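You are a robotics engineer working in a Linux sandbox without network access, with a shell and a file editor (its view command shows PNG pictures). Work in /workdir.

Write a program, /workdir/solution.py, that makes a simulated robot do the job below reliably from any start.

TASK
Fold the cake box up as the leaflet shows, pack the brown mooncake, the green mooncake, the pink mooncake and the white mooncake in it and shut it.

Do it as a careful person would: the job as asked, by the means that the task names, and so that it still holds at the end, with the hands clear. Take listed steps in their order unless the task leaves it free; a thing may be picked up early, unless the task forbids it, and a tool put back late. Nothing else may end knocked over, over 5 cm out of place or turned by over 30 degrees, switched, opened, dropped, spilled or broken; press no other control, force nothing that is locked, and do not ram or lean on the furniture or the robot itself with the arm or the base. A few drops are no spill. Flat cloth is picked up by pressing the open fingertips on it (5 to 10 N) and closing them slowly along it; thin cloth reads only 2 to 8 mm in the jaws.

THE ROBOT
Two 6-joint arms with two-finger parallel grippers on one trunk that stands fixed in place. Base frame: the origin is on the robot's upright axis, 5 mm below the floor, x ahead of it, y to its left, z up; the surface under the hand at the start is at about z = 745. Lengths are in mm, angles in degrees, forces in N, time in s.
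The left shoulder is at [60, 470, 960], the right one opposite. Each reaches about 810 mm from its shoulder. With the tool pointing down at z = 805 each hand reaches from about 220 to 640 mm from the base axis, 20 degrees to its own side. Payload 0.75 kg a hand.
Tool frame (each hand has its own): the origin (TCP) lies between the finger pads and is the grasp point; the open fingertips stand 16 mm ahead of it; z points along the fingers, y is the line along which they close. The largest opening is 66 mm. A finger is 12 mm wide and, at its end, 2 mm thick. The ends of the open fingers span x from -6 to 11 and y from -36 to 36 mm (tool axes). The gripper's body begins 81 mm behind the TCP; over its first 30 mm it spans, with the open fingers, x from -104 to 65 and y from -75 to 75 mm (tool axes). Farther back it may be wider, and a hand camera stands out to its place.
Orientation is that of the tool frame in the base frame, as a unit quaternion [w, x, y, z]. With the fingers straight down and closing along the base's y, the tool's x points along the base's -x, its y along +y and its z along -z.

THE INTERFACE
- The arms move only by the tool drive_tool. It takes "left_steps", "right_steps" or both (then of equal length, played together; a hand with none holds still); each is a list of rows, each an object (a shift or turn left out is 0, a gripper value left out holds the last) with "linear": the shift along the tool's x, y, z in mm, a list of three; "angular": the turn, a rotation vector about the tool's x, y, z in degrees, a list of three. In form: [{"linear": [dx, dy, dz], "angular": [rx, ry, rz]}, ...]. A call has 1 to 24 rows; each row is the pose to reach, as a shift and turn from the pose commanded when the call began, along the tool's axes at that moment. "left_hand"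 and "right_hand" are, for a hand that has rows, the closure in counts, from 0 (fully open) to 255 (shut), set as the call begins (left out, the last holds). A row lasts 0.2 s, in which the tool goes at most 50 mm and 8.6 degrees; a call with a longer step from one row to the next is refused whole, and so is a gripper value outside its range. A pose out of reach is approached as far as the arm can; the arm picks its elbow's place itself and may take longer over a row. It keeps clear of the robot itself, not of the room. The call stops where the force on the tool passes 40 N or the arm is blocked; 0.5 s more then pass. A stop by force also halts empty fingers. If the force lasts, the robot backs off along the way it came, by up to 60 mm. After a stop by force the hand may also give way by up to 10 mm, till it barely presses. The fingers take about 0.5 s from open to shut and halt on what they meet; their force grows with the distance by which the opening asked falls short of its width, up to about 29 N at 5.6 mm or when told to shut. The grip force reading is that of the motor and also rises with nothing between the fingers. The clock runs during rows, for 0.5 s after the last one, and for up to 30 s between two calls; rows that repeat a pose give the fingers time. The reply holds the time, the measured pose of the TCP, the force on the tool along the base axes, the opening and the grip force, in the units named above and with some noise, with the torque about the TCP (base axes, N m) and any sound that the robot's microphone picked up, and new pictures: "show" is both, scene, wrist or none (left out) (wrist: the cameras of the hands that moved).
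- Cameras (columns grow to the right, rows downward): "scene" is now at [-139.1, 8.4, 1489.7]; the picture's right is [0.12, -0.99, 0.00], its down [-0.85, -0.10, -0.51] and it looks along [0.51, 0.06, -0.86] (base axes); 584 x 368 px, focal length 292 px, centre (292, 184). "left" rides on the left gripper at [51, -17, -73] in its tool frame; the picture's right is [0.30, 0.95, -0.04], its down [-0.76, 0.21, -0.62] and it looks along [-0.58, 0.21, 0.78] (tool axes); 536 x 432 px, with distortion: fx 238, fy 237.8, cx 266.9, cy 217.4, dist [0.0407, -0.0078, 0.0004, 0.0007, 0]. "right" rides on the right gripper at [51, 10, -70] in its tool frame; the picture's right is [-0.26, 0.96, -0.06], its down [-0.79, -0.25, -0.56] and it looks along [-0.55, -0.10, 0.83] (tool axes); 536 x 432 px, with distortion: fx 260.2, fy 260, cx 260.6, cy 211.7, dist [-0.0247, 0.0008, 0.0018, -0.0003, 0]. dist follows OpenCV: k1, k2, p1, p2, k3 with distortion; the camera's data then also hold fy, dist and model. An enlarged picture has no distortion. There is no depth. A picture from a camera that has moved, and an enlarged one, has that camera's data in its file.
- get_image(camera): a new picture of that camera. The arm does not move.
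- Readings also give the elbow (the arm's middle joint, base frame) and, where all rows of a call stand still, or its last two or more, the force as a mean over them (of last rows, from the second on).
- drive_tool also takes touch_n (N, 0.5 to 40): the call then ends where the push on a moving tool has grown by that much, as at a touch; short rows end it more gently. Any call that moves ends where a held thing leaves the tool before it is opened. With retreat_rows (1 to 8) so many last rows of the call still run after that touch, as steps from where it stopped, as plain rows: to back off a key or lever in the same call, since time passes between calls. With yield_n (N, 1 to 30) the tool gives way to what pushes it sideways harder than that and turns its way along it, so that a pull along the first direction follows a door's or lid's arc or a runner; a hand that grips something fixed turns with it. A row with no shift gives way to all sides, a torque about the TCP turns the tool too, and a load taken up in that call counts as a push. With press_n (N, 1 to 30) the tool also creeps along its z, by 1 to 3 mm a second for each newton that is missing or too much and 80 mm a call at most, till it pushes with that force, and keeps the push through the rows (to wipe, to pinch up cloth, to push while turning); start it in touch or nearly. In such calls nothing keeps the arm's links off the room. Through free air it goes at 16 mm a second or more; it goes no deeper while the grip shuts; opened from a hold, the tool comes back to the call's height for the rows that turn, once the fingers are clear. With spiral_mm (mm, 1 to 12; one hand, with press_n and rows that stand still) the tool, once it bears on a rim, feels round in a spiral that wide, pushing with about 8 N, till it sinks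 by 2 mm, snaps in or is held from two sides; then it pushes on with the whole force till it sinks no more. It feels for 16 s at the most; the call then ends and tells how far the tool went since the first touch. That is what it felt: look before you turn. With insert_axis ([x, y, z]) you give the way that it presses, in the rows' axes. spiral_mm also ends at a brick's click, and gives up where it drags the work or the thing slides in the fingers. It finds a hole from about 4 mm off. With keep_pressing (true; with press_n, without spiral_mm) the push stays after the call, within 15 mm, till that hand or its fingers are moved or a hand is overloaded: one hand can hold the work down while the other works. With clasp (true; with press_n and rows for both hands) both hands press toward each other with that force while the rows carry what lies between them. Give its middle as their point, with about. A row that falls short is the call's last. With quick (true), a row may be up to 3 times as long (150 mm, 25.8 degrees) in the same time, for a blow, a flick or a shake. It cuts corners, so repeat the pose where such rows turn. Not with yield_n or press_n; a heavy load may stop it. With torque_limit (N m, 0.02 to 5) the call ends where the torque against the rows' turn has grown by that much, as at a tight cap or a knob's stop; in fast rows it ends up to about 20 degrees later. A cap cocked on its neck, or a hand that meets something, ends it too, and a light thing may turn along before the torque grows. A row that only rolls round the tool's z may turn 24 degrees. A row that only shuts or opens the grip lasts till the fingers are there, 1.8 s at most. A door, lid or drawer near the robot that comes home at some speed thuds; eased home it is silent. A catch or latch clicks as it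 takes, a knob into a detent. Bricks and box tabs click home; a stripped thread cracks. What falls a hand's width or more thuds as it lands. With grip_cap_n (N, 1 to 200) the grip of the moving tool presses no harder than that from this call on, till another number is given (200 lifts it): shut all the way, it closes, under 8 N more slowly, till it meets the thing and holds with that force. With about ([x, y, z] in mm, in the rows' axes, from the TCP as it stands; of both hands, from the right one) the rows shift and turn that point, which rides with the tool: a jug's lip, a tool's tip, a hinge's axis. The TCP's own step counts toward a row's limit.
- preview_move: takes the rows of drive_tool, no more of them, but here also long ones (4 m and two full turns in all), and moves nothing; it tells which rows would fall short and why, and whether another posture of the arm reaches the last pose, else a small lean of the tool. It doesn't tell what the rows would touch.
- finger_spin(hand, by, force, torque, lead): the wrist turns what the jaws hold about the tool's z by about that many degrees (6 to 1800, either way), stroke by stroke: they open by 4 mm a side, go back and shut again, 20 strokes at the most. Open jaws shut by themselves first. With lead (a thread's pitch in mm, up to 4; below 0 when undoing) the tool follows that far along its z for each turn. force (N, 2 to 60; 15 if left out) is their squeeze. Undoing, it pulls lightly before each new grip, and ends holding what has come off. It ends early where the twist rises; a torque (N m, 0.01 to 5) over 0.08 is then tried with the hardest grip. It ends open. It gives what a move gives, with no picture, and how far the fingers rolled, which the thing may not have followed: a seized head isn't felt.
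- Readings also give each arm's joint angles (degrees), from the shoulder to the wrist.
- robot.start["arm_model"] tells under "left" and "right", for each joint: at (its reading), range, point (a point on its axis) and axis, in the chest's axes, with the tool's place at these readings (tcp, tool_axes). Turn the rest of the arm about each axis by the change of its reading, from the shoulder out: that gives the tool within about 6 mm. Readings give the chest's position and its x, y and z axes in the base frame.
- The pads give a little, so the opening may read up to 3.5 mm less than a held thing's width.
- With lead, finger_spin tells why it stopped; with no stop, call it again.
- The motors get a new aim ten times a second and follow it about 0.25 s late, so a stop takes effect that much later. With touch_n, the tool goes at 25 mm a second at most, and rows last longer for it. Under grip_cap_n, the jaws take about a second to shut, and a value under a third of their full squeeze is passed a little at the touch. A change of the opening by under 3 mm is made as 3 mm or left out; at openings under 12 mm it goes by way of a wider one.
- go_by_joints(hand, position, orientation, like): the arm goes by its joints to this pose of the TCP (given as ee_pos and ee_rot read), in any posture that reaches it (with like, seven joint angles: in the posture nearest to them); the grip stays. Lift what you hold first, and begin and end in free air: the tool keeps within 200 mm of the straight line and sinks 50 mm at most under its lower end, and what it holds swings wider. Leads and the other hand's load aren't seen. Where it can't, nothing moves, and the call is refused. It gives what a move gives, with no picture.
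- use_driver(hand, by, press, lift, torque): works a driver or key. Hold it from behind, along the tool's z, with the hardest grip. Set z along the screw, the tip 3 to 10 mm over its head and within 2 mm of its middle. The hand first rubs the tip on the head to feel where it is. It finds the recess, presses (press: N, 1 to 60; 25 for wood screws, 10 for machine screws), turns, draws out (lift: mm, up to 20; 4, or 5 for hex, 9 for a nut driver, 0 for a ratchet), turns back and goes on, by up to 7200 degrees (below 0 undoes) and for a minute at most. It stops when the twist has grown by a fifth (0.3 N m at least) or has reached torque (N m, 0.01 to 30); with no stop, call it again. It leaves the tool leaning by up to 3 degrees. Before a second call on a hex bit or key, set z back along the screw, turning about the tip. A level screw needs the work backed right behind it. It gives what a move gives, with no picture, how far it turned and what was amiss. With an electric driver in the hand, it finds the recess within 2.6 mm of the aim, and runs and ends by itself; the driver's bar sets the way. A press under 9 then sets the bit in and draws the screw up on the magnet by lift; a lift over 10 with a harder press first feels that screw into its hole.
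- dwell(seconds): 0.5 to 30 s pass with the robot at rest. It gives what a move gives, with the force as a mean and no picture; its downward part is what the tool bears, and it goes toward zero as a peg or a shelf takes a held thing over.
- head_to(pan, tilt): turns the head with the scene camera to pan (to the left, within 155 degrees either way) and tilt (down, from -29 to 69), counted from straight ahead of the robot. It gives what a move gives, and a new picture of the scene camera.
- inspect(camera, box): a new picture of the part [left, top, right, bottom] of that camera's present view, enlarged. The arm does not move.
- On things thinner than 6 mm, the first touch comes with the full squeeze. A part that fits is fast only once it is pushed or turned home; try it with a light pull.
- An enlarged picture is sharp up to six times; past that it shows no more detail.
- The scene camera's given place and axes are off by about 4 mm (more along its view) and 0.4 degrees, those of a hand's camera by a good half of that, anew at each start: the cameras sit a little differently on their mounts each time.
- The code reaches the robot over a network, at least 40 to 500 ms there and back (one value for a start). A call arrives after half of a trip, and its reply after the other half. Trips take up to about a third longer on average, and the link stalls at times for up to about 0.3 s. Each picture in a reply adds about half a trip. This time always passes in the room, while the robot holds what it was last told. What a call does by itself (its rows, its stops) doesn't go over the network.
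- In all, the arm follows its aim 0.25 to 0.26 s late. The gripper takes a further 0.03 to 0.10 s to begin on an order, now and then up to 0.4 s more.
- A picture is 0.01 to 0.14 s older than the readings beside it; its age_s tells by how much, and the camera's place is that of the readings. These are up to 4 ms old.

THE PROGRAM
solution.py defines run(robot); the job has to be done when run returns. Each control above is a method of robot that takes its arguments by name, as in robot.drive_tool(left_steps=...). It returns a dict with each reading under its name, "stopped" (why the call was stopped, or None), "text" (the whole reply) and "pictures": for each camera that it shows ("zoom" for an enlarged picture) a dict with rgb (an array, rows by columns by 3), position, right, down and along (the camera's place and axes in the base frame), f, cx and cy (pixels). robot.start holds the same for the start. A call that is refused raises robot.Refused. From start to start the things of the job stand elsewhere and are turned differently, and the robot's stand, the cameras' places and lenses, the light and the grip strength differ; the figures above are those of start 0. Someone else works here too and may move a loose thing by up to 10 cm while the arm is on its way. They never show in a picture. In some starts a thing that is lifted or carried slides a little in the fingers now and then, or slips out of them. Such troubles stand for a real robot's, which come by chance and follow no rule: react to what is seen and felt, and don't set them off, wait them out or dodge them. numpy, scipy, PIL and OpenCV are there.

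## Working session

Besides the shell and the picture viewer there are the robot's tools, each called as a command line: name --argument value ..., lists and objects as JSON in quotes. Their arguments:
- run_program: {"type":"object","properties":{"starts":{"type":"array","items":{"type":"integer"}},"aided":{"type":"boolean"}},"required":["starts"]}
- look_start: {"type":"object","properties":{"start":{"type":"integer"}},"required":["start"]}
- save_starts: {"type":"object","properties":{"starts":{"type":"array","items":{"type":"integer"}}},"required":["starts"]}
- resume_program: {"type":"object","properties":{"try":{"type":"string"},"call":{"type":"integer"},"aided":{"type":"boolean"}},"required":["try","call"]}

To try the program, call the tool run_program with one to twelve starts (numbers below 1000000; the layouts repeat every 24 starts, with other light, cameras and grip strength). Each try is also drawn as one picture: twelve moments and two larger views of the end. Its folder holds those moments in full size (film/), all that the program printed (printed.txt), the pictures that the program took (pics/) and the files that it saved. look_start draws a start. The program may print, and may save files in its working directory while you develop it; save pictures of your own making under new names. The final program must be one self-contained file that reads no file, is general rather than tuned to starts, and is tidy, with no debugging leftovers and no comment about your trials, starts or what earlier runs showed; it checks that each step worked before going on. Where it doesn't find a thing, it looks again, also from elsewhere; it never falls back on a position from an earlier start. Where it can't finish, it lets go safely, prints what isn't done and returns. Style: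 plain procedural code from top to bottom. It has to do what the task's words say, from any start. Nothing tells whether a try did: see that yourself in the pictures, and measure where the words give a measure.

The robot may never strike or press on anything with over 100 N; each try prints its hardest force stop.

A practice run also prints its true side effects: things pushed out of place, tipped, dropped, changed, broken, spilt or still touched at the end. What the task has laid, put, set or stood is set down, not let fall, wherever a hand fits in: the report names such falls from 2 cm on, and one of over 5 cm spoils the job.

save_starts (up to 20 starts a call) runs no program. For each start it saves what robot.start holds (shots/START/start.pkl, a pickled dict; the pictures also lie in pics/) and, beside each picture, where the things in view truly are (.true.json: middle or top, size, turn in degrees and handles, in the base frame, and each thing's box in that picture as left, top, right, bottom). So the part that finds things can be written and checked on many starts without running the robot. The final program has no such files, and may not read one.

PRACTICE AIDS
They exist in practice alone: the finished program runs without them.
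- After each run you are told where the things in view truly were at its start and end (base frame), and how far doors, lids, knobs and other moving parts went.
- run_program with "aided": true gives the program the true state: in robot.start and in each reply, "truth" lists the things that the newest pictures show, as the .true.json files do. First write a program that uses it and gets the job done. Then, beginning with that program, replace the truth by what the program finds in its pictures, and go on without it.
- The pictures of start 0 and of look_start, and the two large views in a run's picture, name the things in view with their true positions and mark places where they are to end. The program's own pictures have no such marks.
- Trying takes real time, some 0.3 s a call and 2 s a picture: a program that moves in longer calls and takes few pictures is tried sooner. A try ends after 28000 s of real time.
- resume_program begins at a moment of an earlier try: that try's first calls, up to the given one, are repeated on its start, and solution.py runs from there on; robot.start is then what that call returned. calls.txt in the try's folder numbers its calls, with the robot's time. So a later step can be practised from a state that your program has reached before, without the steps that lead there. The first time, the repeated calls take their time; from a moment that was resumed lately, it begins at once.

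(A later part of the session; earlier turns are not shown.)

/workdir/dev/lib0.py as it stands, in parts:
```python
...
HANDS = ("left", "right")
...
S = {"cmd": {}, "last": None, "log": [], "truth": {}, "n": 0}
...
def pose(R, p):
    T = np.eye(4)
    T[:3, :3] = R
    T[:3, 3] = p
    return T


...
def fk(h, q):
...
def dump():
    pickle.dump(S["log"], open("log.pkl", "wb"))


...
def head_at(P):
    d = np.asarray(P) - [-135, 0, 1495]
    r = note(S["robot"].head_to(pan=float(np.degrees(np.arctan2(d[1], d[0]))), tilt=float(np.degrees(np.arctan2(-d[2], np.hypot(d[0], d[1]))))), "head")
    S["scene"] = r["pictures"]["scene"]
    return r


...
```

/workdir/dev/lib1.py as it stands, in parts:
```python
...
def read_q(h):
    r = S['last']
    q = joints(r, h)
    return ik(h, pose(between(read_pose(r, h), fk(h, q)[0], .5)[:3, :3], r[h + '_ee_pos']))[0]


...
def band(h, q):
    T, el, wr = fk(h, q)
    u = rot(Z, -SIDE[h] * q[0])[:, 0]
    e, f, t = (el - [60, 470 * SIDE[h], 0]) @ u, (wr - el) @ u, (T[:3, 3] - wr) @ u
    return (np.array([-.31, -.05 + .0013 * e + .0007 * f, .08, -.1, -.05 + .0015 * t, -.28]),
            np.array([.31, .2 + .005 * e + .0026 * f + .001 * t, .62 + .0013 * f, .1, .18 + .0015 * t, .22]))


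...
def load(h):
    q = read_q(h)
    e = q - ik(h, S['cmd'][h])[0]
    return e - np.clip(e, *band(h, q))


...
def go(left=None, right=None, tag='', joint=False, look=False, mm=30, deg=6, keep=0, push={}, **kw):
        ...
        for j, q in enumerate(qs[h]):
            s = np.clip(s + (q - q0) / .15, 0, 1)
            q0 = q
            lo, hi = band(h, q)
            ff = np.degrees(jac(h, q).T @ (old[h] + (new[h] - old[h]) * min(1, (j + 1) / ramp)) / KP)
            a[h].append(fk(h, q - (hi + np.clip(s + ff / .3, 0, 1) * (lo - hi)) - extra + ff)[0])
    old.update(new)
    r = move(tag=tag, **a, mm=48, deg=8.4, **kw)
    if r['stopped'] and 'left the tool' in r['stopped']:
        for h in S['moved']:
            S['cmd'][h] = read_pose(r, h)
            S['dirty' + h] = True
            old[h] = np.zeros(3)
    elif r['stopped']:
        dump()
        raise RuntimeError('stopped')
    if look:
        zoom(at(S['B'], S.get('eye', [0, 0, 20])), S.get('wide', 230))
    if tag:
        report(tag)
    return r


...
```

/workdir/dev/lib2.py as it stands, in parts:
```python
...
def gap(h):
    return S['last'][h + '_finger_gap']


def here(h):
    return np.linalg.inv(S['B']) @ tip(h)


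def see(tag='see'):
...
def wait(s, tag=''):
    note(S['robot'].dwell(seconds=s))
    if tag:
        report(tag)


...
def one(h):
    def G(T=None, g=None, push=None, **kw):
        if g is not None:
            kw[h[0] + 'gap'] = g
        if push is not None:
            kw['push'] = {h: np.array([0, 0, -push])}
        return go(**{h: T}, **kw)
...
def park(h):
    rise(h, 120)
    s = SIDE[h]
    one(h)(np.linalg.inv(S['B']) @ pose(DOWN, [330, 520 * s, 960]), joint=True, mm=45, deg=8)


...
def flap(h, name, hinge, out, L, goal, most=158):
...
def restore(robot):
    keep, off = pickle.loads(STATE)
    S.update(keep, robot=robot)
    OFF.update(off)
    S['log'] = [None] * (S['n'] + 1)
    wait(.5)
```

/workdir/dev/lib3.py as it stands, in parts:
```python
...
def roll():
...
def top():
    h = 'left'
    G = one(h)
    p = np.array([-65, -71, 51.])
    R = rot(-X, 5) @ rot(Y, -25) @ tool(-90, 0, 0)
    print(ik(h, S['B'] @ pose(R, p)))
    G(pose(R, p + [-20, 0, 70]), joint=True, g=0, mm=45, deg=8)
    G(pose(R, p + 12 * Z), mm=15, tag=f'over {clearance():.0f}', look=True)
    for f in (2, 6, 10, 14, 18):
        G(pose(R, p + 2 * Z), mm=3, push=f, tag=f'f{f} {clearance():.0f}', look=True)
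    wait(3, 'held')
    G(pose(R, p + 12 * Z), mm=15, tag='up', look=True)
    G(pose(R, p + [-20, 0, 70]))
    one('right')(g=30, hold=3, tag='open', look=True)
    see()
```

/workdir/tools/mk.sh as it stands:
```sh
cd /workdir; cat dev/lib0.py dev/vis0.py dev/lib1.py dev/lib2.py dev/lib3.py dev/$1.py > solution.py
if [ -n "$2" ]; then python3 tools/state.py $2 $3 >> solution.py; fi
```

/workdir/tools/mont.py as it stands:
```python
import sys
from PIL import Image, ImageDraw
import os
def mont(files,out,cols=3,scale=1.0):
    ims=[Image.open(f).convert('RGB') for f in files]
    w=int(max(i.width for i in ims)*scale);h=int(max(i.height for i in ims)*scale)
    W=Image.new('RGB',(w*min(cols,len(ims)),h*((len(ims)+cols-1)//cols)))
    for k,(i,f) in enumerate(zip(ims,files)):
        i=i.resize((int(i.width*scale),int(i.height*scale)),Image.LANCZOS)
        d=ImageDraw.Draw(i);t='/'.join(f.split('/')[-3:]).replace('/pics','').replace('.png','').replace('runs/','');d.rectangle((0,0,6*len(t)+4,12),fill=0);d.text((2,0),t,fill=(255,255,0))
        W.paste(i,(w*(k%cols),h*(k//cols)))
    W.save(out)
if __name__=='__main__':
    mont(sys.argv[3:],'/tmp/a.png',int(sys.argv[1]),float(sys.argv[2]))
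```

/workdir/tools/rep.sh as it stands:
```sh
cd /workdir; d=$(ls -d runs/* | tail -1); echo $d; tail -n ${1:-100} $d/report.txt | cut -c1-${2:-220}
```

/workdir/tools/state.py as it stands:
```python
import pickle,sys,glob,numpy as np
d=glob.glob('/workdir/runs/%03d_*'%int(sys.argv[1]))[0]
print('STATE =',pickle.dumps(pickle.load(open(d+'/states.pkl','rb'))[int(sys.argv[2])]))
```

```bash
cd /workdir && grep -H STOPPED runs/*/printed.txt | cut -c1-170; python3 - <<'E'
import pickle
for run,n in (('037',340),('041',333)):
    L=pickle.load(open(f'/workdir/runs/{run}_start13/log.pkl','rb'))
    print(L[n]['r']['stopped'])
    for k in (n-1,n,n+1):
        r=L[k]['r']; print(k,r['left_ee_pos'],r['left_force'],r['right_ee_pos'],r['right_force'])
E
```

```text
runs/015_start13/printed.txt:STOPPED 12 press stopped in row 9 (left hand): the force on the tool passed its limit at 40 N (the readings are from after the stop) (hand on
runs/015_start13/printed.txt:STOPPED 17 roll3 stopped in row 6 (left hand): the force on the tool passed its limit at 40 N (the readings are from after the stop) (hand on
runs/015_start13/printed.txt:STOPPED 20 roll8 stopped in row 5 (left hand): the force on the tool passed its limit at 40 N (the readings are from after the stop) (hand on
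runs/015_start13/printed.txt:STOPPED 23 roll13 stopped in row 6 (left hand): the force on the tool passed its limit at 40 N (the readings are from after the stop) (hand o
runs/015_start13/printed.txt:STOPPED 26 roll18 stopped in row 6 (left hand): the force on the tool passed its limit at 40 N (the readings are from after the stop) (hand o
runs/019_start13/printed.txt:STOPPED 14  stopped in row 6 (right hand): the force on the tool passed its limit at 40 N (the readings are from after the stop) (hand on the
runs/019_start13/printed.txt:STOPPED 16 hold stopped in row 12 (right hand): the force on the tool passed its limit at 40 N (the readings are from after the stop) (hand o
runs/019_start13/printed.txt:STOPPED 19 low stopped in row 4 (left hand): the force on the tool passed its limit at 49 N (the readings are from after the stop); the comma
runs/021_start13/printed.txt:STOPPED 27  stopped in row 1 (left hand): the held thing left the tool; the commanded pose is now the measured one
runs/022_start13/printed.txt:STOPPED 65 roll left hand out of reach, approached as far as the arm can: row 12 (row 12: joint 2 at its end (1 is at the shoulder); short by
runs/023_start13/printed.txt:STOPPED 99 roll left hand out of reach, approached as far as the arm can: row 7 (row 7: joint 2 at its end (1 is at the shoulder); short by 3
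runs/025_start13/printed.txt:STOPPED 24  stopped in row 1 (left hand): the force on the tool passed its limit at 42 N (the readings are from after the stop)
runs/026_start13/printed.txt:STOPPED 76 close stopped in row 1 (left hand): the force on the tool passed its limit at 40 N (the readings are from after the stop)
runs/027_start13/printed.txt:STOPPED 109  stopped in row 2 (left hand): the force on the tool passed its limit at 40 N (the readings are from after the stop)
runs/028_start13/printed.txt:STOPPED 135  stopped in row 4 (left hand): the held thing left the tool
runs/032_start13/printed.txt:STOPPED 106  stopped in row 1 (left hand): the force on the tool passed its limit at 40 N (the readings are from after the stop)
runs/033_start13/printed.txt:STOPPED 100 back stopped in row 7 (left hand): the held thing left the tool
runs/033_start13/printed.txt:STOPPED 184  right hand out of reach, approached as far as the arm can: row 4 (row 4: joint 2 at its end (1 is at the shoulder); short by 13.
runs/034_start13/printed.txt:STOPPED 179  left hand out of reach, approached as far as the arm can: row 3 (row 3: the arm would meet the other arm; short by 16.0 mm and 0
runs/037_start13/printed.txt:STOPPED 340 g16 stopped in row 3 (right hand): the held thing left the tool
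runs/037_start13/printed.txt:STOPPED 342 g12 stopped in row 1 (right hand): the held thing left the tool
runs/038_start13/printed.txt:STOPPED 359  stopped in row 3 (left hand): the force on the tool passed its limit at 40 N (the readings are from after the stop)
runs/039_start13/printed.txt:STOPPED 322 g44 stopped in row 8 (right hand): the held thing left the tool
runs/040_start13/printed.txt:STOPPED 326 g25 32 stopped in row 6 (right hand): the force on the tool passed its limit at 40 N (the readings are from after the stop)
runs/041_start13/printed.txt:STOPPED 333  stopped in row 2 (right hand): the held thing left the tool
runs/041_start13/printed.txt:STOPPED 335  left hand out of reach, approached as far as the arm can: row 12 (row 12: the arm would meet the other arm; short by 10.0 mm and
stopped in row 3 (right hand): the held thing left the tool; the commanded pose is now the measured oneTraceback (most recent call last):
  File "<stdin>", line 6, in <module>
KeyError: 'left_ee_pos'
```

```bash
cd /workdir && python3 - <<'E'
import pickle
for run,n in (('037',340),('041',333),('033',100)):
    L=pickle.load(open(f'/workdir/runs/{run}_start13/log.pkl','rb'))
    print(L[n]['r']['stopped'])
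    for k in range(n-3,n+4):
        if k>=len(L): break
        r=L[k]['r']
        if 'left_ee_pos' in r: print(k,r['left_ee_pos'],r['left_force'],r['right_ee_pos'],r['right_force'],r['left_finger_gap'],r['right_finger_gap'])
E
```

```text
stopped in row 3 (right hand): the held thing left the tool; the commanded pose is now the measured one
338 [330.3, 513.2, 979.5] [6.9, 1.4, 1.5] [395.0, -54.2, 781.3] [0.2, -2.5, 11.7] 0.0 23.4
340 [330.3, 513.2, 979.5] [-0.6, 0.3, -0.5] [391.2, -59.4, 773.5] [1.1, 1.7, 0.7] 0.0 17.2
342 [330.3, 513.2, 979.5] [-1.0, -0.8, -0.9] [391.3, -60.7, 773.3] [1.0, 1.9, 1.4] 0.0 13.3
stopped in row 2 (right hand): the held thing left the tool; the commanded pose is now the measured one
331 [375.6, 43.4, 761.0] [-0.2, 1.3, 17.3] [415.9, -63.8, 780.8] [-6.9, -6.3, 7.0] 0.0 10.9
333 [365.9, 55.5, 783.5] [2.4, -2.0, 0.1] [412.0, -65.3, 775.4] [-1.9, -2.9, 0.6] 0.0 12.1
335 [340.4, -8.0, 831.8] [-5.4, 10.3, 1.4] [412.1, -65.4, 775.4] [-2.2, -3.1, -0.7] 0.0 12.1
stopped in row 7 (left hand): the held thing left the tool; the commanded pose is now the measured one
97 [496.7, 171.6, 764.3] [0.0, 1.2, 9.1] [420.0, -307.6, 1034.9] [-8.2, -3.8, -3.7] 34.7 65.9
98 [496.7, 171.5, 764.3] [6.6, -1.9, 10.4] [420.0, -307.6, 1034.9] [-8.1, -4.0, -3.9] 34.7 65.9
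99 [477.8, 168.7, 768.3] [-1.7, 0.6, 21.9] [420.0, -307.6, 1034.9] [-8.3, -3.6, -3.1] 40.6 65.9
100 [494.5, 170.0, 764.1] [4.1, -2.5, 0.6] [420.0, -307.6, 1034.9] [0.4, 0.6, -0.5] 38.2 65.9
101 [494.8, 170.2, 765.2] [-1.0, 1.7, 3.3] [420.0, -307.6, 1034.9] [0.5, -0.4, -0.1] 35.1 65.9
102 [497.5, 167.2, 773.2] [-10.8, 6.7, 6.2] [420.0, -307.6, 1034.9] [0.0, 0.3, 0.3] 23.8 65.9
103 [478.5, 162.7, 775.3] [-2.2, -0.3, 20.0] [420.0, -307.6, 1034.9] [-0.6, -0.3, 0.7] 29.6 65.9
```

```bash
cd /workdir && python3 - <<'E'
s=open('dev/lib1.py').read()
old=s[s.index("    if r['stopped'] and 'left the tool' in r['stopped']:"):s.index("    elif r['stopped']:")]
new='''    if r['stopped'] and 'left the tool' in r['stopped']:
        back = {h: np.linalg.inv(S['B']) @ S['want'][h] for h in HANDS if h in S['want']}
        again = {h: old[h] @ S['B'][:3, :3] for h in HANDS}
        for h in HANDS:
            q = read_q(h)
            S['cmd'][h] = fk(h, q - np.mean(band(h, q), 0))[0]
            S['dirty' + h] = True
            old[h] = np.zeros(3)
        moved = S['moved']
        r = go(**back, mm=min(mm, 10), deg=deg, push=again, **kw)
        S['moved'] = moved
'''
s=s.replace(old,new)
open('dev/lib1.py','w').write(s)
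s=open('dev/lib3.py').read()
s=s.replace("    G(pose(R, p + [-20, 0, 70]), joint=True, g=0, mm=45, deg=8)\n","    G(pose(here(h)[:3, :3], [-60, 120, 120]), joint=True, g=0, mm=45, deg=8)\n    G([pose(R, [-80, 120, 120]), pose(R, p + [-20, 0, 40])], joint=True, g=0, mm=45, deg=8)\n")
open('dev/lib3.py','w').write(s)
E
cat > dev/e17.py <<'E'

def run(robot):
    restore(robot)
    S['eye']=[0,-60,30];S['wide']=170
    roll()
    dump()
E
sh tools/mk.sh e17 041 314
```

```text
(no output)
```

resume_program --try "041_start13" --call 314 --aided true

```text
start 13: the program ran to its end; ended at 591 s after 47 calls; force stops 0; side effects: cake box front is still touched; cake box inner is still touched; picture: runs/042_start13/film.png
truly, at the start (base frame, mm): cake box middle [433.0, 76.0, 742.0], turned 20.0 degrees; brown mooncake middle [263.0, -230.0, 755.0], turned 6.0 degrees; cake box inside top [433.0, 77.0, 744.0], turned 20.0 degrees; green mooncake middle [437.0, -328.0, 755.0], turned -60.0 degrees; pink mooncake middle [557.0, -183.0, 755.0], turned 54.0 degrees; white mooncake middle [360.0, -149.0, 755.0], turned 117.0 degrees; cake box left side middle [328.0, 37.0, 742.0], turned to -0.0 degrees (shut 90.0, open 0.0); cake box left back ear middle [293.0, 133.0, 742.0], turned to 0.0 degrees (shut 90.0, open 0.0); cake box left front ear middle [363.0, -59.0, 742.0], turned to -0.0 degrees (shut 90.0, open 0.0); cake box back wall middle [398.0, 172.0, 742.0], turned to -0.0 degrees (shut 90.0, open 0.0); cake box left lid wing middle [269.0, 231.0, 742.0], turned to 0.0 degrees (shut 90.0, open 0.0); cake box front wall middle [468.0, -21.0, 742.0], turned to -0.0 degrees (shut 90.0, open 0.0); cake box wall top middle [478.0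, -48.0, 742.0], turned to -0.0 degrees (shut 90.0, open 0.0); cake box lid middle [365.0, 263.0, 742.0], turned to 0.0 degrees (shut 90.0, open 0.0); cake box inner wall middle [488.0, -74.0, 742.0], turned to -0.0 degrees (shut 90.0, open 0.0); cake box right side middle [539.0, 114.0, 742.0], turned to -0.0 degrees (shut 90.0, open 0.0)
truly, at the end (base frame, mm): cake box middle [391.0, -2.0, 742.0], turned 0.0 degrees; brown mooncake middle [263.0, -230.0, 755.0], turned 6.0 degrees; cake box inside top [391.0, 0.0, 744.0], turned 0.0 degrees; green mooncake middle [437.0, -328.0, 755.0], turned -60.0 degrees; pink mooncake middle [557.0, -183.0, 755.0], turned 54.0 degrees; white mooncake middle [350.0, -209.0, 755.0], turned 126.0 degrees; cake box inner wall middle [390.0, -63.0, 775.0], turned to 99.8 degrees (shut 90.0, open 0.0); cake box front wall middle [390.0, -79.0, 768.0], turned to 88.0 degrees (shut 90.0, open 0.0); cake box wall top middle [390.0, -77.0, 795.0], turned to 54.6 degrees (shut 90.0, open 0.0); cake box right side middle [478.0, -2.0, 768.0], turned to 88.2 degrees (shut 90.0, open 0.0); cake box left side middle [304.0, -1.0, 768.0], turned to 88.2 degrees (shut 90.0, open 0.0); cake box right back ear middle [450.0, 70.0, 769.0], turned to 91.8 degrees (shut 90.0, open 0.0); cake box left back ear middle [332.0, 75.0, 769.0], turned to 84.1 degrees (shut 90.0, open 0.0); cake box back wall middle [392.0, 101.0, 742.0], turned to -0.0 degrees (shut 90.0, open 0.0); cake box lid middle [392.0, 198.0, 742.0], turned to 0.0 degrees (shut 90.0, open 0.0); cake box right lid wing middle [494.0, 200.0, 742.0], turned to 0.1 degrees (shut 90.0, open 0.0)
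truly, parts that move: cake box left side turns from 90 (shut) to 0 (open) degrees: -0 at the start, -0 to 88.3 on the way, 88.2 at the end; cake box left back ear turns from 90 (shut) to 0 (open) degrees: 0 at the start, 0 to 87.9 on the way, 84.1 at the end; cake box left front ear turns from 90 (shut) to 0 (open) degrees: -0 at the start, -0 to 99 on the way, 89.4 at the end; cake box back wall turns from 90 (shut) to 0 (open) degrees: -0 at the start, -0.4 to -0 on the way, -0 at the end; cake box left lid wing turns from 90 (shut) to 0 (open) degrees: 0 at the start, 0 to 0 on the way, 0 at the end; cake box front wall turns from 90 (shut) to 0 (open) degrees: -0 at the start, -0 to 91.6 on the way, 88 at the end; cake box wall top turns from 90 (shut) to 0 (open) degrees: -0 at the start, -0 to 69.8 on the way, 54.6 at the end; cake box lid turns from 90 (shut) to 0 (open) degrees: 0 at the start, 0 to 0 on the way, 0 at the end
STOPPED 334  stopped in row 2 (right hand): the held thing left the tool
(array([ 70.8,  52.2,  61.8, -26.8,  55.8,  -4.8]), np.float64(547.7952552342764))
STOPPED 351 f18 23 stopped in row 1 (right hand): the held thing left the tool
```

```bash
cd /workdir && sh tools/rep.sh 14
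```

```text
runs/042_start13
329 g28 21   LS85 RS86 LF89 RF89 LB88 RB92 FW88 WT43 IW99 | box 0,0,-2 y0 t0 | r 21.6,-64.3,27.5 e -0.4,3.4,5.8 g29/1 F 1.3,1.6,5.0
331 g19 13   LS86 RS87 LF90 RF90 LB88 RB92 FW89 WT48 IW110 | box 0,0,-2 y0 t0 | r 21.4,-68.0,24.2 e -0.6,2.1,5.4 g20/4 F 0.3,0.3,4.9
333 g11 9    LS87 RS87 LF90 RF90 LB88 RB92 FW90 WT54 IW119 | box 0,0,-2 y0 t0 | r 21.0,-71.6,20.8 e -1.0,1.5,2.3 g12/6 F 1.3,1.5,3.1
337 see      LS88 RS88 LF90 RF90 LB84 RB92 FW90 WT55 IW120 | box -4,-3,-2 y0 t0 | l -21.5,32.0,85.5 e -5.0,4.9,-4.5 g0/13 F 0.0,0.0,0.0
342 over 45  LS88 RS88 LF90 RF90 LB84 RB92 FW90 WT55 IW120 | box 1,-1,-2 y0 t0 | l -64.2,-70.5,62.1 e 0.8,0.5,-0.9 g0/13 F 0.2,-0.5,-3.7
344 f2 21    LS88 RS88 LF90 RF90 LB84 RB92 FW90 WT55 IW120 | box 1,-1,-2 y0 t0 | l -64.1,-69.2,54.7 e 0.9,1.8,1.7 g0/13 F 0.1,0.4,1.7
346 f6 23    LS88 RS88 LF90 RF90 LB84 RB92 FW90 WT56 IW120 | box 1,-1,-2 y0 t0 | l -64.0,-69.7,54.5 e 1.0,1.3,1.5 g0/13 F 0.1,0.3,6.0
348 f10 23   LS88 RS88 LF90 RF90 LB84 RB92 FW90 WT57 IW119 | box 1,-1,-2 y0 t0 | l -64.0,-69.3,54.4 e 1.0,1.7,1.4 g0/13 F 0.1,0.3,10.5
350 f14 23   LS88 RS88 LF90 RF90 LB84 RB92 FW90 WT69 IW109 | box 1,-2,-2 y0 t0 | l -64.3,-68.6,53.2 e 0.7,2.4,0.2 g0/12 F -0.4,1.0,16.5
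353 f18 23   LS88 RS88 LF90 RF90 LB84 RB92 FW90 WT70 IW107 | box 1,-2,-2 y0 t0 | l -64.2,-69.1,53.3 e 0.8,1.9,0.3 g0/13 F -0.7,1.6,22.7
354 held     LS88 RS88 LF90 RF90 LB84 RB92 FW90 WT70 IW107 | box 1,-2,-2 y0 t0 | l -64.1,-69.1,53.3 e 0.9,1.9,0.3 g0/12 F -0.8,1.7,22.7
356 up       LS88 RS88 LF90 RF90 LB84 RB92 FW90 WT68 IW108 | box 1,-1,-2 y0 t0 | l -64.5,-69.2,59.5 e 0.5,1.8,-3.5 g0/13 F 0.1,-0.2,-1.1
359 open     LS88 RS88 LF89 RF89 LB84 RB92 FW88 WT55 IW100 | box 2,-10,-2 y0 t0 | r 22.3,-73.8,12.0 e -2.7,-3.1,-6.5 g30/0 F -0.1,0.1,-0.1
361 see      LS88 RS88 LF89 RF89 LB84 RB92 FW88 WT55 IW100 | box 2,-10,-2 y0 t0 | r 22.3,-73.8,12.0 e -2.7,-3.1,-6.5 g30/1 F -0.1,0.1,-0.1
```

```bash
cd /workdir && python3 - <<'E'
s=open('dev/lib3.py').read()
i=s.index("    for f in (2, 6, 10, 14, 18):")
s=s[:i]+'''    G(pose(R, p + 2 * Z), mm=3, push=2)
    one('right')(g=0, grip_cap_n=8, hold=3, tag='squeeze', look=True)
    for f in (6, 10, 14, 18, 22):
        G(pose(R, p + 2 * Z), mm=3, push=f, tag=f'f{f} {gap("right"):.1f}', look=True)
    wait(3, 'held')
    one('right')(g=20, hold=3, tag='open', look=True)
    wait(3, 'held')
    G(pose(R, p + 12 * Z), mm=15, tag='up', look=True)
    G(pose(R, p + [-20, 0, 70]))
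    one('right')(g=30, hold=3, tag='open', look=True)
    see()
'''
open('dev/lib3.py','w').write(s)
E
sed -i 's/    roll()/    top()/' dev/e17.py
sh tools/mk.sh e17 042 337
```

```text
(no output)
```

resume_program --try "042_start13" --call 337 --aided true

```text
start 13: the program ran to its end; ended at 597 s after 29 calls; force stops 0; side effects: the hand isn't clear of cake box; picture: runs/043_start13/film.png
truly, at the start (base frame, mm): cake box middle [433.0, 76.0, 742.0], turned 20.0 degrees; brown mooncake middle [263.0, -230.0, 755.0], turned 6.0 degrees; cake box inside top [433.0, 77.0, 744.0], turned 20.0 degrees; green mooncake middle [437.0, -328.0, 755.0], turned -60.0 degrees; pink mooncake middle [557.0, -183.0, 755.0], turned 54.0 degrees; white mooncake middle [360.0, -149.0, 755.0], turned 117.0 degrees; cake box left side middle [328.0, 37.0, 742.0], turned to -0.0 degrees (shut 90.0, open 0.0); cake box left back ear middle [293.0, 133.0, 742.0], turned to 0.0 degrees (shut 90.0, open 0.0); cake box left front ear middle [363.0, -59.0, 742.0], turned to -0.0 degrees (shut 90.0, open 0.0); cake box back wall middle [398.0, 172.0, 742.0], turned to -0.0 degrees (shut 90.0, open 0.0); cake box left lid wing middle [269.0, 231.0, 742.0], turned to 0.0 degrees (shut 90.0, open 0.0); cake box front wall middle [468.0, -21.0, 742.0], turned to -0.0 degrees (shut 90.0, open 0.0); cake box wall top middle [478.0, -48.0, 742.0], turned to -0.0 degrees (shut 90.0, open 0.0); cake box lid middle [365.0, 263.0, 742.0], turned to 0.0 degrees (shut 90.0, open 0.0); cake box inner wall middle [488.0, -74.0, 742.0], turned to -0.0 degrees (shut 90.0, open 0.0); cake box right side middle [539.0, 114.0, 742.0], turned to -0.0 degrees (shut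 90.0, open 0.0)
truly, at the end (base frame, mm): cake box middle [389.0, 8.0, 742.0], turned 0.0 degrees; brown mooncake middle [263.0, -230.0, 755.0], turned 6.0 degrees; cake box inside top [389.0, 10.0, 744.0], turned 0.0 degrees; green mooncake middle [437.0, -328.0, 755.0], turned -60.0 degrees; pink mooncake middle [557.0, -183.0, 755.0], turned 54.0 degrees; white mooncake middle [350.0, -209.0, 755.0], turned 126.0 degrees; cake box front wall middle [389.0, -69.0, 768.0], turned to 89.5 degrees (shut 90.0, open 0.0); cake box inner wall middle [389.0, -61.0, 769.0], turned to 97.5 degrees (shut 90.0, open 0.0); cake box wall top middle [389.0, -65.0, 794.0], turned to 81.6 degrees (shut 90.0, open 0.0); cake box right side middle [476.0, 9.0, 768.0], turned to 88.9 degrees (shut 90.0, open 0.0); cake box left side middle [302.0, 8.0, 768.0], turned to 88.9 degrees (shut 90.0, open 0.0); cake box right back ear middle [447.0, 81.0, 768.0], turned to 91.9 degrees (shut 90.0, open 0.0); cake box left back ear middle [330.0, 84.0, 768.0], turned to 84.1 degrees (shut 90.0, open 0.0); cake box back wall middle [389.0, 111.0, 742.0], turned to -0.0 degrees (shut 90.0, open 0.0); cake box lid middle [389.0, 208.0, 742.0], turned to 0.0 degrees (shut 90.0, open 0.0); cake box right lid wing middle [490.0, 211.0, 742.0], turned to 0.1 degrees (shut 90.0, open 0.0)
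truly, parts that move: cake box left side turns from 90 (shut) to 0 (open) degrees: -0 at the start, -0 to 88.9 on the way, 88.9 at the end; cake box left back ear turns from 90 (shut) to 0 (open) degrees: 0 at the start, 0 to 87.9 on the way, 84.1 at the end; cake box left front ear turns from 90 (shut) to 0 (open) degrees: -0 at the start, -0 to 90.1 on the way, 89.6 at the end; cake box back wall turns from 90 (shut) to 0 (open) degrees: -0 at the start, -1 to -0 on the way, -0 at the end; cake box left lid wing turns from 90 (shut) to 0 (open) degrees: 0 at the start, 0 to 0.1 on the way, 0.1 at the end; cake box front wall turns from 90 (shut) to 0 (open) degrees: -0 at the start, -0 to 91.6 on the way, 89.5 at the end; cake box wall top turns from 90 (shut) to 0 (open) degrees: -0 at the start, -0 to 81.6 on the way, 81.6 at the end; cake box lid turns from 90 (shut) to 0 (open) degrees: 0 at the start, -0.1 to 0 on the way, 0 at the end
(array([ 70.8,  52.2,  61.8, -26.8,  55.8,  -4.8]), np.float64(547.7952552342764))
```

```bash
cd /workdir && sh tools/rep.sh 14
```

```text
runs/043_start13
343 over 46  LS88 RS88 LF90? RF90? LB84 RB92 FW90 WT55 IW120 | box 1,-1,-2 y0 t0 | l -65.3,-70.4,61.3 e -0.3,0.6,-1.7 g0/13 F 0.2,-0.5,-4.2
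346 squeeze  LS88 RS88 LF90 RF90? LB84 RB92 FW90 WT59 IW120 BW-1 | box 1,-1,-1 y0 t1 | r 20.8,-74.6,12.3 e -4.2,-4.0,-6.2 g9/9 F -0.0,-0.0,0.0
348 f6 8.6   LS88 RS88 LF90 RF90? LB84 RB92 FW90 WT60 IW120 | box 1,-1,-2 y0 t0 | l -65.1,-69.8,54.0 e -0.1,1.2,1.0 g0/13 F 0.3,-0.6,7.2
350 f10 8.6  LS88 RS88 LF90 RF90? LB84 RB92 FW90 WT60 IW119 | box 1,-1,-2 y0 t0 | l -65.1,-69.4,53.9 e -0.1,1.6,0.9 g0/13 F 0.4,-0.7,10.1
352 f14 8.6  LS88 RS88 LF90 RF90? LB84 RB92 FW90 WT61 IW119 | box 1,-1,-2 y0 t0 | l -65.1,-69.4,53.8 e -0.1,1.6,0.8 g0/12 F 0.4,-0.7,14.1
354 f18 8.6  LS88 RS88 LF90 RF90? LB84 RB92 FW90 WT61 IW118 | box 1,-1,-2 y0 t0 | l -65.1,-69.3,53.7 e -0.1,1.7,0.7 g0/13 F 0.3,-0.6,18.6
356 f22 8.6  LS88 RS88 LF90 RF90? LB84 RB92 FW90 WT64 IW116 | box 1,-1,-2 y0 t0 | l -65.0,-69.3,53.5 e 0.0,1.7,0.5 g0/13 F 0.2,-0.2,22.8
357 held     LS88 RS88 LF90 RF90? LB84 RB92 FW90 WT71 IW109 | box 1,-1,-2 y0 t0 | l -65.3,-68.6,53.1 e -0.3,2.4,0.1 g0/13 F -0.2,0.4,23.1
359 open     LS89 RS89 LF90 RF90? LB84 RB92 FW90 WT81 IW98 | box 1,-1,-2 y0 t0 | r 22.2,-75.6,10.6 e -2.8,-5.0,-7.9 g20/0 F 0.0,0.0,0.0 heard: click, click
360 held     LS89 RS89 LF90 RF90? LB84 RB92 FW90 WT81 IW98 | box 1,-1,-2 y0 t0 | r 22.2,-75.6,10.6 e -2.8,-5.0,-7.9 g20/0 F 0.0,0.0,0.0
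362 up       LS89 RS89 LF90? RF90? LB84 RB92 FW90 WT82 IW98 | box -0,0,-2 y0 t0 | l -65.2,-69.6,62.8 e -0.2,1.4,-0.2 g0/13 F 0.4,-0.7,-2.2
365 open     LS89 RS89 LF90? RF90? LB84 RB92 FW90 WT82 IW98 | box -0,0,-2 y0 t0 | r 22.2,-75.6,10.5 e -2.8,-5.0,-8.0 g30/0 F 0.0,0.0,0.0
366 see      LS89 RS89 LF90? RF90? LB84 RB92 FW90 WT82 IW98 | box -0,0,-2 y0 t0 | r 22.2,-75.6,10.5 e -2.8,-5.0,-8.0 g30/0 F 0.0,0.0,0.0
```

```bash
cd /workdir && cat > dev/e18.py <<'E'

def run(robot):
    restore(robot)
    park('right')
    park('left')
    head_at([390,120,745])
    S['eye']=[0,150,10];S['wide']=240
    see()
    flap('left','left lid wing',(-82.1,214),(-1,0),43.2,90,most=150)
    flap('left','right lid wing',(82.1,214),(1,0),43.2,90,most=150)
    flap('left','lid flap',(0,271),(0,1),42,96,most=158)
    park('left')
    see()
    dump()
E
sh tools/mk.sh e18 043 366
```

```text
(no output)
```

resume_program --try "043_start13" --call 366 --aided true

```text
start 13: the program ran to its end; ended at 904 s after 182 calls; force stops 0; side effects: none; picture: runs/044_start13/film.png
truly, at the start (base frame, mm): cake box middle [433.0, 76.0, 742.0], turned 20.0 degrees; brown mooncake middle [263.0, -230.0, 755.0], turned 6.0 degrees; cake box inside top [433.0, 77.0, 744.0], turned 20.0 degrees; green mooncake middle [437.0, -328.0, 755.0], turned -60.0 degrees; pink mooncake middle [557.0, -183.0, 755.0], turned 54.0 degrees; white mooncake middle [360.0, -149.0, 755.0], turned 117.0 degrees; cake box left side middle [328.0, 37.0, 742.0], turned to -0.0 degrees (shut 90.0, open 0.0); cake box left back ear middle [293.0, 133.0, 742.0], turned to 0.0 degrees (shut 90.0, open 0.0); cake box left front ear middle [363.0, -59.0, 742.0], turned to -0.0 degrees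 (shut 90.0, open 0.0); cake box back wall middle [398.0, 172.0, 742.0], turned to -0.0 degrees (shut 90.0, open 0.0); cake box left lid wing middle [269.0, 231.0, 742.0], turned to 0.0 degrees (shut 90.0, open 0.0); cake box front wall middle [468.0, -21.0, 742.0], turned to -0.0 degrees (shut 90.0, open 0.0); cake box wall top middle [478.0, -48.0, 742.0], turned to -0.0 degrees (shut 90.0, open 0.0); cake box lid middle [365.0, 263.0, 742.0], turned to 0.0 degrees (shut 90.0, open 0.0); cake box inner wall middle [488.0, -74.0, 742.0], turned to -0.0 degrees (shut 90.0, open 0.0); cake box right side middle [539.0, 114.0, 742.0], turned to -0.0 degrees (shut 90.0, open 0.0)
truly, at the end (base frame, mm): cake box middle [387.0, 4.0, 742.0], turned 0.0 degrees; brown mooncake middle [263.0, -230.0, 755.0], turned 6.0 degrees; cake box inside top [387.0, 6.0, 744.0], turned 0.0 degrees; green mooncake middle [437.0, -328.0, 755.0], turned -60.0 degrees; pink mooncake middle [557.0, -183.0, 755.0], turned 54.0 degrees; white mooncake middle [350.0, -209.0, 755.0], turned 126.0 degrees; cake box lid flap middle [388.0, 272.0, 763.0], turned to 96.7 degrees (shut 90.0, open 0.0); cake box left lid wing middle [307.0, 207.0, 762.0], turned to 92.3 degrees (shut 90.0, open 0.0); cake box lid middle [388.0, 203.0, 742.0], turned to 0.0 degrees (shut 90.0, open 0.0); cake box right lid wing middle [470.0, 206.0, 762.0], turned to 89.5 degrees (shut 90.0, open 0.0)
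truly, parts that move: cake box left side turns from 90 (shut) to 0 (open) degrees: -0 at the start, -0 to 88.9 on the way, 88.8 at the end; cake box left back ear turns from 90 (shut) to 0 (open) degrees: 0 at the start, 0 to 84.1 on the way, 84 at the end; cake box left front ear turns from 90 (shut) to 0 (open) degrees: -0 at the start, -0 to -0 on the way, -0 at the end; cake box back wall turns from 90 (shut) to 0 (open) degrees: -0 at the start, -1 to -0 on the way, -0.1 at the end; cake box left lid wing turns from 90 (shut) to 0 (open) degrees: 0 at the start, 0 to 154.8 on the way, 92.3 at the end; cake box front wall turns from 90 (shut) to 0 (open) degrees: -0 at the start, -0 to 90.5 on the way, 89.5 at the end; cake box wall top turns from 90 (shut) to 0 (open) degrees: -0 at the start, -0 to 81.6 on the way, 81.5 at the end; cake box lid turns from 90 (shut) to 0 (open) degrees: 0 at the start, -0.1 to 0.1 on the way, 0 at the end
STOPPED 391 roll stopped in row 16 (left hand): the held thing left the tool
STOPPED 516 roll stopped in row 20 (left hand): the held thing left the tool
```

```bash
cd /workdir && sh tools/rep.sh 100 | sed -E 's/LS.*IW[0-9]+\??//'
```

```text
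runs/044_start13
372 see       | box -0,-0,-2 y0 t0
377 pinch     LW1 | box -0,-0,-2 y0 t0 | l -100.5,212.7,-1.6 e 0.0,-1.3,0.4 g49/11 F -0.6,-0.1,18.1
378 roll      LW48 | box -0,-0,-2 y0 t0 | l -95.2,213.7,14.4 e -0.9,-0.3,-2.2 g43/9 F -0.4,-0.8,10.4
381 back      LW22 | box 1,-0,-2 y0 t0 | l -103.5,212.0,-0.1 e -0.8,-2.0,0.9 g53/0 F -0.9,0.7,6.1
383 pinch     LW22 | box 1,-0,-2 y0 t0 | l -100.2,212.1,-0.7 e -4.8,-1.9,0.3 g39/9 F -1.1,-2.8,8.0
384 roll      LW65 | box 1,-0,-2 y0 t0 | l -94.3,213.1,12.6 e -3.5,-0.9,-0.7 g37/8 F -0.8,-1.5,9.6
387 back      LW32 | box 4,-1,-2 y0 t0 | l -104.0,211.6,-0.1 e -1.3,-2.4,0.9 g53/0 F -0.7,0.6,5.3
390 pinch     LW34 | box 3,-0,-2 y1 t0 | l -98.1,212.9,-0.4 e -6.8,-1.1,0.6 g34/8 F -2.4,-1.5,10.9
392 roll      LW101 | box -0,-0,-2 y0 t0 | l -87.2,213.8,6.2 e 1.5,-0.2,-5.3 g19/0 F 2.2,-2.3,7.4
395 back      LW53 | box 3,-1,-2 y0 t0 | l -96.1,211.7,-0.7 e -0.7,-2.3,0.3 g38/0 F 0.9,-0.9,-1.9
400 see       LW53 | box 3,-2,-2 y0 t0 | l -99.9,221.0,85.9 e -4.3,7.0,-4.1 g66/0 F 0.0,-0.0,-0.0
408 rolled    LW104 | box -0,-0,-2 y0 t0 | l -63.5,215.0,12.5 e -1.3,1.0,-1.0 g45/0 F 0.1,-0.7,6.6
409 close     LW112 | box -0,-0,-2 y0 t0 | l -61.1,215.2,10.7 e -1.0,1.2,-1.3 g39/0 F 0.2,-0.5,7.3
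410 close     LW123 | box -0,-0,-2 y0 t0 | l -58.4,215.1,8.6 e -1.1,1.1,-1.4 g32/0 F 0.3,-0.5,7.5
411 close     LW137 | box -0,-0,-2 y0 t0 | l -56.4,215.0,7.1 e -1.8,1.0,-1.1 g25/0 F 0.2,-0.6,8.6
412 close     LW151 | box -0,-0,-2 y0 t0 | l -54.4,215.3,5.4 e -2.6,1.3,-0.8 g19/0 F -0.5,-0.0,9.2
413 th150     LW155 | box -0,-0,-2 y0 t0 | l -53.9,215.1,4.7 e -3.1,1.1,-0.2 g18/0 F -0.6,0.5,14.8
414 held      LW155 | box -0,-0,-2 y0 t0 | l -53.8,215.1,4.6 e -2.9,1.1,-0.2 g18/0 F -0.9,0.8,13.4
421 see       LW92 | box 3,-2,-2 y0 t0 | l -69.2,212.8,91.3 e -0.7,-1.2,1.3 g51/0 F -0.0,0.0,0.0
426 pinch     LW92 | box 0,1,-2 y0 t0 | l 100.2,214.8,-2.4 e -0.3,0.8,-0.4 g48/9 F -1.2,0.8,18.8
427 roll      LW92 RW5 | box 1,-0,-2 y0 t0 | l 91.0,213.1,11.1 e -3.0,-0.9,-5.2 g33/0 F 4.4,-1.8,3.0
430 back      LW92 RW5 | box 0,1,-2 y0 t0 | l 101.8,214.1,-0.7 e -0.7,0.1,0.3 g52/0 F 1.8,-1.2,-0.8
433 see       LW92 RW5 | box 0,1,-2 y0 t0 | l 103.6,213.6,90.3 e 1.4,-0.4,0.3 g66/0 F -0.2,0.1,-1.1
439 pinch     LW92 RW6 | box 1,1,-2 y0 t0 | l 100.7,214.4,-1.9 e 5.3,0.4,-0.1 g46/9 F 0.1,0.5,20.2
440 roll      LW92 RW49 | box 1,-0,-2 y0 t0 | l 95.8,213.3,13.9 e 2.8,-0.7,-1.5 g39/9 F 9.5,-3.4,0.8
443 back      LW92 RW22 | box -2,-0,-2 y1 t0 | l 102.7,214.2,-0.8 e -0.0,0.2,0.2 g54/0 F -0.1,-0.2,1.1
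446 pinch     LW92 RW22 | box -0,-0,-2 y1 t0 | l 97.5,213.6,-0.9 e 6.0,-0.4,0.1 g38/9 F 0.3,0.5,16.5
447 roll      LW92 RW64 | box -0,-0,-2 y1 t0 | l 92.5,212.0,13.1 e 2.2,-2.0,0.1 g37/9 F 14.6,-6.9,1.2
450 back      LW92 RW32 | box -1,1,-2 y1 t0 | l 101.9,213.9,-0.5 e -0.8,-0.1,0.5 g53/0 F 1.3,-1.0,0.4
453 pinch     LW92 RW32 | box -1,2,-2 y1 t0 | l 95.1,213.7,-0.8 e 4.0,-0.3,0.2 g35/9 F 1.2,-0.4,11.6
454 roll      LW92 RW76 | box -1,2,-2 y1 t0 | l 89.8,212.0,11.3 e 0.8,-2.0,-0.5 g32/8 F 6.8,-2.8,2.0
457 back      LW92 RW38 | box -1,2,-2 y1 t0 | l 101.9,213.8,-0.8 e -0.4,-0.2,0.2 g52/0 F 1.8,-1.1,-0.2
462 pinch     LW92 RW70 | box -0,3,-2 y1 t0 | l 84.3,213.7,-0.8 e 2.5,-0.3,0.2 g12/6 F 0.1,0.3,13.6
463 roll      LW92 RW105 | box -4,4,-2 y0 t0 | l 83.0,212.4,5.6 e 2.2,-1.6,1.2 g16/10 F 7.3,-2.7,1.8
466 back      LW92 RW50 | box -4,4,-2 y0 t0 | l 93.7,213.3,-0.9 e -0.4,-0.7,0.1 g36/0 F 0.6,-0.7,1.0
470 pinch     LW92 RW86 | box -3,5,-2 y0 t0 | l 79.6,213.1,-1.2 e 1.5,-0.9,-0.2 g2/23 F 0.0,0.0,13.2
471 roll      LW92 RW108 | box -6,5,-2 y-1 t0 | l 81.8,212.3,2.7 e 4.7,-1.7,2.1 g10/10 F 6.5,-2.9,12.8
474 back      LW92 RW61 | box -7,5,-2 y-1 t0 | l 90.3,212.7,-0.7 e -0.7,-1.3,0.3 g29/0 F 0.3,-0.7,1.1
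477 see       LW92 RW61 | box -7,5,-2 y-1 t0 | l 91.6,214.5,89.6 e 0.9,0.5,-0.4 g66/0 F 0.0,0.0,-0.8
484 rolled    LW92 RW104 | box 1,1,-2 y-1 t0 | l 60.3,213.3,14.7 e 0.8,-0.7,-0.2 g50/0 F 0.3,0.5,3.5
485 close     LW92 RW112 | box 1,-0,-2 y-1 t0 | l 58.7,212.8,12.8 e 1.6,-1.2,-0.4 g44/0 F 4.5,-1.8,4.0
486 close     LW92 RW121 | box 1,-0,-2 y-1 t0 | l 57.1,212.5,11.2 e 3.0,-1.5,0.1 g37/0 F 4.4,-1.3,1.6
487 close     LW92 RW132 | box 1,-0,-2 y-1 t0 | l 55.2,212.7,8.9 e 4.0,-1.3,-0.1 g30/0 F 6.9,-2.7,3.8
488 close     LW92 RW146 | box -0,-0,-2 y-1 t0 | l 53.6,212.6,7.0 e 5.4,-1.4,0.0 g23/0 F 9.1,-3.6,3.1
489 th150     LW92 RW150 | box -2,0,-2 y-1 t0 | l 50.5,213.3,6.1 e 2.7,-0.7,0.2 g21/0 F 5.8,-3.6,13.4
490 held      LW92 RW150 | box -2,0,-2 y-1 t0 | l 50.3,213.3,6.1 e 2.5,-0.7,0.2 g21/0 F 2.9,-1.8,8.9
497 see       LW92 RW90 | box -4,1,-2 y-1 t0 | l 65.7,214.6,92.8 e -0.5,0.6,2.8 g55/0 F -0.0,0.0,-1.8
502 pinch     LW92 RW90 | box 1,0,-2 y-1 t0 | l 1.6,289.3,-2.3 e 1.6,0.9,-0.4 g50/9 F 1.6,0.0,13.5
503 roll      LW92 RW90 FL46 | box 1,0,-2 y-1 t0 | l 1.6,285.1,14.1 e 1.6,1.5,-2.8 g42/8 F 2.4,-0.0,11.8
506 back      LW92 RW90 FL22 | box 1,-2,-2 y-1 t0 | l 2.8,293.1,-0.6 e 2.8,2.1,0.4 g52/0 F 0.1,0.2,1.7
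508 pinch     LW92 RW90 FL22 | box 1,-1,-2 y-1 t0 | l 1.6,290.0,-0.9 e 1.6,6.3,0.1 g39/9 F 1.3,2.4,10.2
509 roll      LW92 RW90 FL65 | box 1,-1,-2 y-1 t0 | l 1.7,284.3,12.5 e 1.7,4.7,-0.9 g37/9 F 1.1,2.0,9.8
512 back      LW92 RW90 FL32 | box 1,-5,-2 y-1 t0 | l 2.1,292.2,-0.8 e 2.1,1.2,0.2 g52/0 F 0.1,0.1,1.1
515 pinch     LW92 RW90 FL32 | box 1,-3,-2 y0 t0 | l 0.5,286.2,-0.7 e 0.5,7.0,0.3 g35/8 F 1.1,2.3,10.0
517 roll      LW92 RW90 FL98 | box 1,-3,-2 y0 t0 | l 0.5,274.8,6.6 e 0.5,-3.1,-5.2 g20/1 F 1.2,-1.1,9.2
520 back      LW92 RW90 FL54 | box 1,-3,-2 y0 t0 | l 1.5,287.3,-0.5 e 1.5,2.2,0.5 g40/0 F -1.9,1.1,8.0
525 see       LW92 RW90 FL54 | box 1,-3,-2 y0 t0 | l -4.6,290.0,90.3 e -4.6,4.9,0.3 g66/0 F 0.1,-0.0,-0.1
532 rolled    LW92 RW90 FL103 | box 0,1,-2 y0 t0 | l -0.6,252.5,12.7 e -0.6,1.9,-1.0 g45/0 F 1.7,-0.1,6.2
533 close     LW92 RW90 FL114 | box 0,1,-2 y0 t0 | l -0.3,249.4,10.8 e -0.3,1.5,-1.2 g37/0 F 1.0,-0.2,9.9
534 close     LW92 RW90 FL126 | box 0,1,-2 y0 t0 | l -0.4,247.1,8.8 e -0.4,2.4,-0.9 g30/0 F 1.1,-0.1,10.2
535 close     LW92 RW90 FL143 | box 0,1,-2 y0 t0 | l -0.3,244.4,6.4 e -0.3,3.0,-0.9 g23/0 F 1.1,0.4,8.5
536 close     LW92 RW90 FL159 | box 0,1,-2 y0 t0 | l -0.1,241.7,4.0 e -0.1,3.5,-1.1 g14/0 F 1.8,-0.3,10.7
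537 th158     LW92 RW90 FL161 | box 0,1,-2 y0 t0 | l -0.0,241.4,3.5 e -0.0,4.5,-0.2 g14/0 F -0.7,0.5,15.3
538 held      LW92 RW90 FL161 | box 0,1,-2 y0 t0 | l 0.1,241.4,3.5 e 0.1,4.4,-0.3 g14/0 F -0.7,0.5,13.9
545 see       LW92 RW90 FL97 | box 2,-3,-2 y0 t0 | l 0.4,258.7,91.2 e 0.4,1.8,1.2 g52/0 F 0.4,-0.2,-3.1
548 see       LW92 RW90 FL97 | box 0,-0,-2 y0 t0
```

```bash
cd /workdir && python3 tools/mont.py 1 2 $(ls runs/044_start13/pics/*zoom.png | tail -1); cat dev/vis0.py
```

```text
HALF = [(0, -183.5), (29.7, -183.5), (32.7, -186.5), (63, -186.5), (66, -183.5), (81, -183.5), (84.3, -129), (88.5, -128.5), (88.5, -80), (90, -74), (90.3, -133), (126, -133),
        (136, -113), (136, -73.5), (138, -73.5), (138, 73.5), (136, 73.5), (136, 112), (126, 132), (90.3, 132), (90.3, 74), (86.7, 74), (86.7, 128), (83, 128), (83, 135),
        (91, 136.5), (99, 141.5), (108, 151), (117, 164.5), (125.3, 181), (125.3, 247), (83.3, 264.5), (83, 271), (77, 271.5), (65.3, 313), (0, 313)]
OUTLINE = np.array(HALF + [(-x, y) for x, y in HALF[-2:0:-1]], float)
SLOTS = [np.array([(29.3, -72.5), (29.3, -67.7), (66.5, -67.7), (66.5, -72.5)]), np.array([(-66.5, -72.5), (-66.5, -67.7), (-29.3, -67.7), (-29.3, -72.5)])]


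def along_edges(poly, step):
    pts, nrm, idx = [], [], []
    for i, (a, b) in enumerate(zip(poly, np.roll(poly, -1, 0))):
        n = int(np.linalg.norm(b - a) / step)
        for u in (np.arange(n) + .5) / max(n, 1):
            pts.append(a + u * (b - a))
            nrm.append(unit([b[1] - a[1], a[0] - b[0]]))
            idx.append(i)
    return np.array(pts), np.array(nrm), np.array(idx)


def cam_pose(cam):
    u, _, vt = np.linalg.svd(np.stack([cam["right"], cam["down"], cam["along"]], 1))
    return pose(u @ vt, cam["position"])


def pixels(cam, C, P):
    d = (np.asarray(P, float) - C[:3, 3]) @ C[:3, :3]
    z = np.maximum(d[..., 2], 1.0)
    x, y = d[..., 0] / z, d[..., 1] / z
    if cam.get("dist") is not None:
        k1, k2, p1, p2, k3 = cam["dist"]
        r2 = np.minimum(x * x + y * y, 3.5)
        g = 1 + r2 * (k1 + r2 * (k2 + r2 * k3))
        x, y = x * g + 2 * p1 * x * y + p2 * (r2 + 2 * x * x), y * g + p1 * (r2 + 2 * y * y) + 2 * p2 * x * y
    return np.stack([cam["cx"] - .5 + cam["f"] * x, cam["cy"] - .5 + cam.get("fy", cam["f"]) * y], -1)


def at(T, P):
    return np.asarray(P, float) @ T[:3, :3].T + T[:3, 3]


FINGER = np.array([(x, y, z) for z, xs, ys in ((16, (-3.5, 8.5), (0, 2)), (-34, (-22, 20), (3, 24)), (-48, (-28, 28), (4, 27)), (-60, (-29, 28), (5, 28))) for x in xs for y in ys], float)


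def finger_mask(cam, M, gap, grow=8):
    m = np.zeros(cam["rgb"].shape[:2], np.uint8)
    for s in (-1, 1):
        P = (FINGER + [0, gap / 2, 0]) * [1, s, 1]
        cv2.fillConvexPoly(m, cv2.convexHull(np.clip(pixels(cam, M, P), -3000, 3000).astype(np.int32)), 1)
    return cv2.dilate(m, np.ones((2 * grow + 1, 2 * grow + 1), np.uint8))


def sample(img, uv):
    uv = uv.astype(np.float32)
    return cv2.remap(img, uv[..., 0], uv[..., 1], cv2.INTER_LINEAR, borderMode=cv2.BORDER_REPLICATE)


def find_edges(cam, mask, uv, n, reach):
    rgb = cam["rgb"].astype(np.float32)
    t = np.arange(-reach - 3, reach + 3.01, .5)
    line = uv[:, None] + t[None, :, None] * n[:, None]
    tang = np.stack([-n[:, 1], n[:, 0]], 1)[:, None]
    c = sum(sample(rgb, line + k * tang) for k in (-1, 0, 1)) / 3
    H, W = mask.shape
    bad = (sample(mask.astype(np.float32), line) > 0) | (line[..., 0] < 1) | (line[..., 0] > W - 2) | (line[..., 1] < 1) | (line[..., 1] > H - 2)
    red = c[..., 0] - c[..., 1]
    rel = red / (c[..., 0] + c[..., 1] + 12)
    g = (red[:, 4:-8] - red[:, 8:-4])
    ok = (rel[:, :-12] > .24) & (rel[:, 12:] < .14) & ~bad[:, :-12] & ~bad[:, 12:]
    tt = t[6:-6]
    sc = g * ok * (1 - .5 * np.abs(tt) / reach)
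    i = np.clip(sc.argmax(1), 1, len(tt) - 2)
    k = np.arange(len(uv))
    a, b, d = g[k, i - 1], g[k, i], g[k, i + 1]
    off = tt[i] + .5 * np.clip(.5 * (a - d) / np.minimum(a - 2 * b + d, -1e-3), -1, 1)
    return uv + off[:, None] * n, sc[k, i] > 8


def twist(v):
    return pose(Rot.from_rotvec(np.radians(v[3:])).as_matrix(), v[:3])


def fit_cam(cam, mask, C, B, reaches=(30, 20, 12, 6, 3, 3)):
    p, n, _ = along_edges(OUTLINE, 4)
    P = at(B, np.c_[p, np.zeros(len(p))])
    Tn = np.c_[-n[:, 1], n[:, 0], np.zeros(len(p))] @ B[:3, :3].T
    v = np.zeros(6)
    for reach in reaches:
        uv = pixels(cam, C @ twist(v), P)
        tg = pixels(cam, C @ twist(v), P + Tn) - uv
        nn = np.stack([-tg[:, 1], tg[:, 0]], 1)
        nn /= np.linalg.norm(nn, axis=1)[:, None] + 1e-9
        hit, ok = find_edges(cam, mask, np.clip(uv, -999, 1999), nn, reach)
        if ok.sum() < 20:
            return None
        for it in range(5):
            f = lambda v: ((pixels(cam, C @ twist(v), P[ok]) - hit[ok]) * nn[ok]).sum(1)
            r = f(v)
            J = np.stack([(f(v + e * .01) - r) / .01 for e in np.eye(6)], 1)
            w = 1 / (1 + (r / (reach / 5)) ** 2)
            prior = np.diag([1 / 15 ** 2] * 3 + [1 / 4 ** 2] * 3) * (reach / 3) ** 2
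            H = J.T @ (J * w[:, None]) + prior
            v = v - np.linalg.solve(H, J.T @ (w * r) + prior @ v)
    return dict(C=C @ twist(v), n=ok.sum(), rms=np.median(np.abs(r)), cov=np.linalg.inv(H), hit=hit, ok=ok, nn=nn, uv=pixels(cam, C @ twist(v), P), r=r)
```

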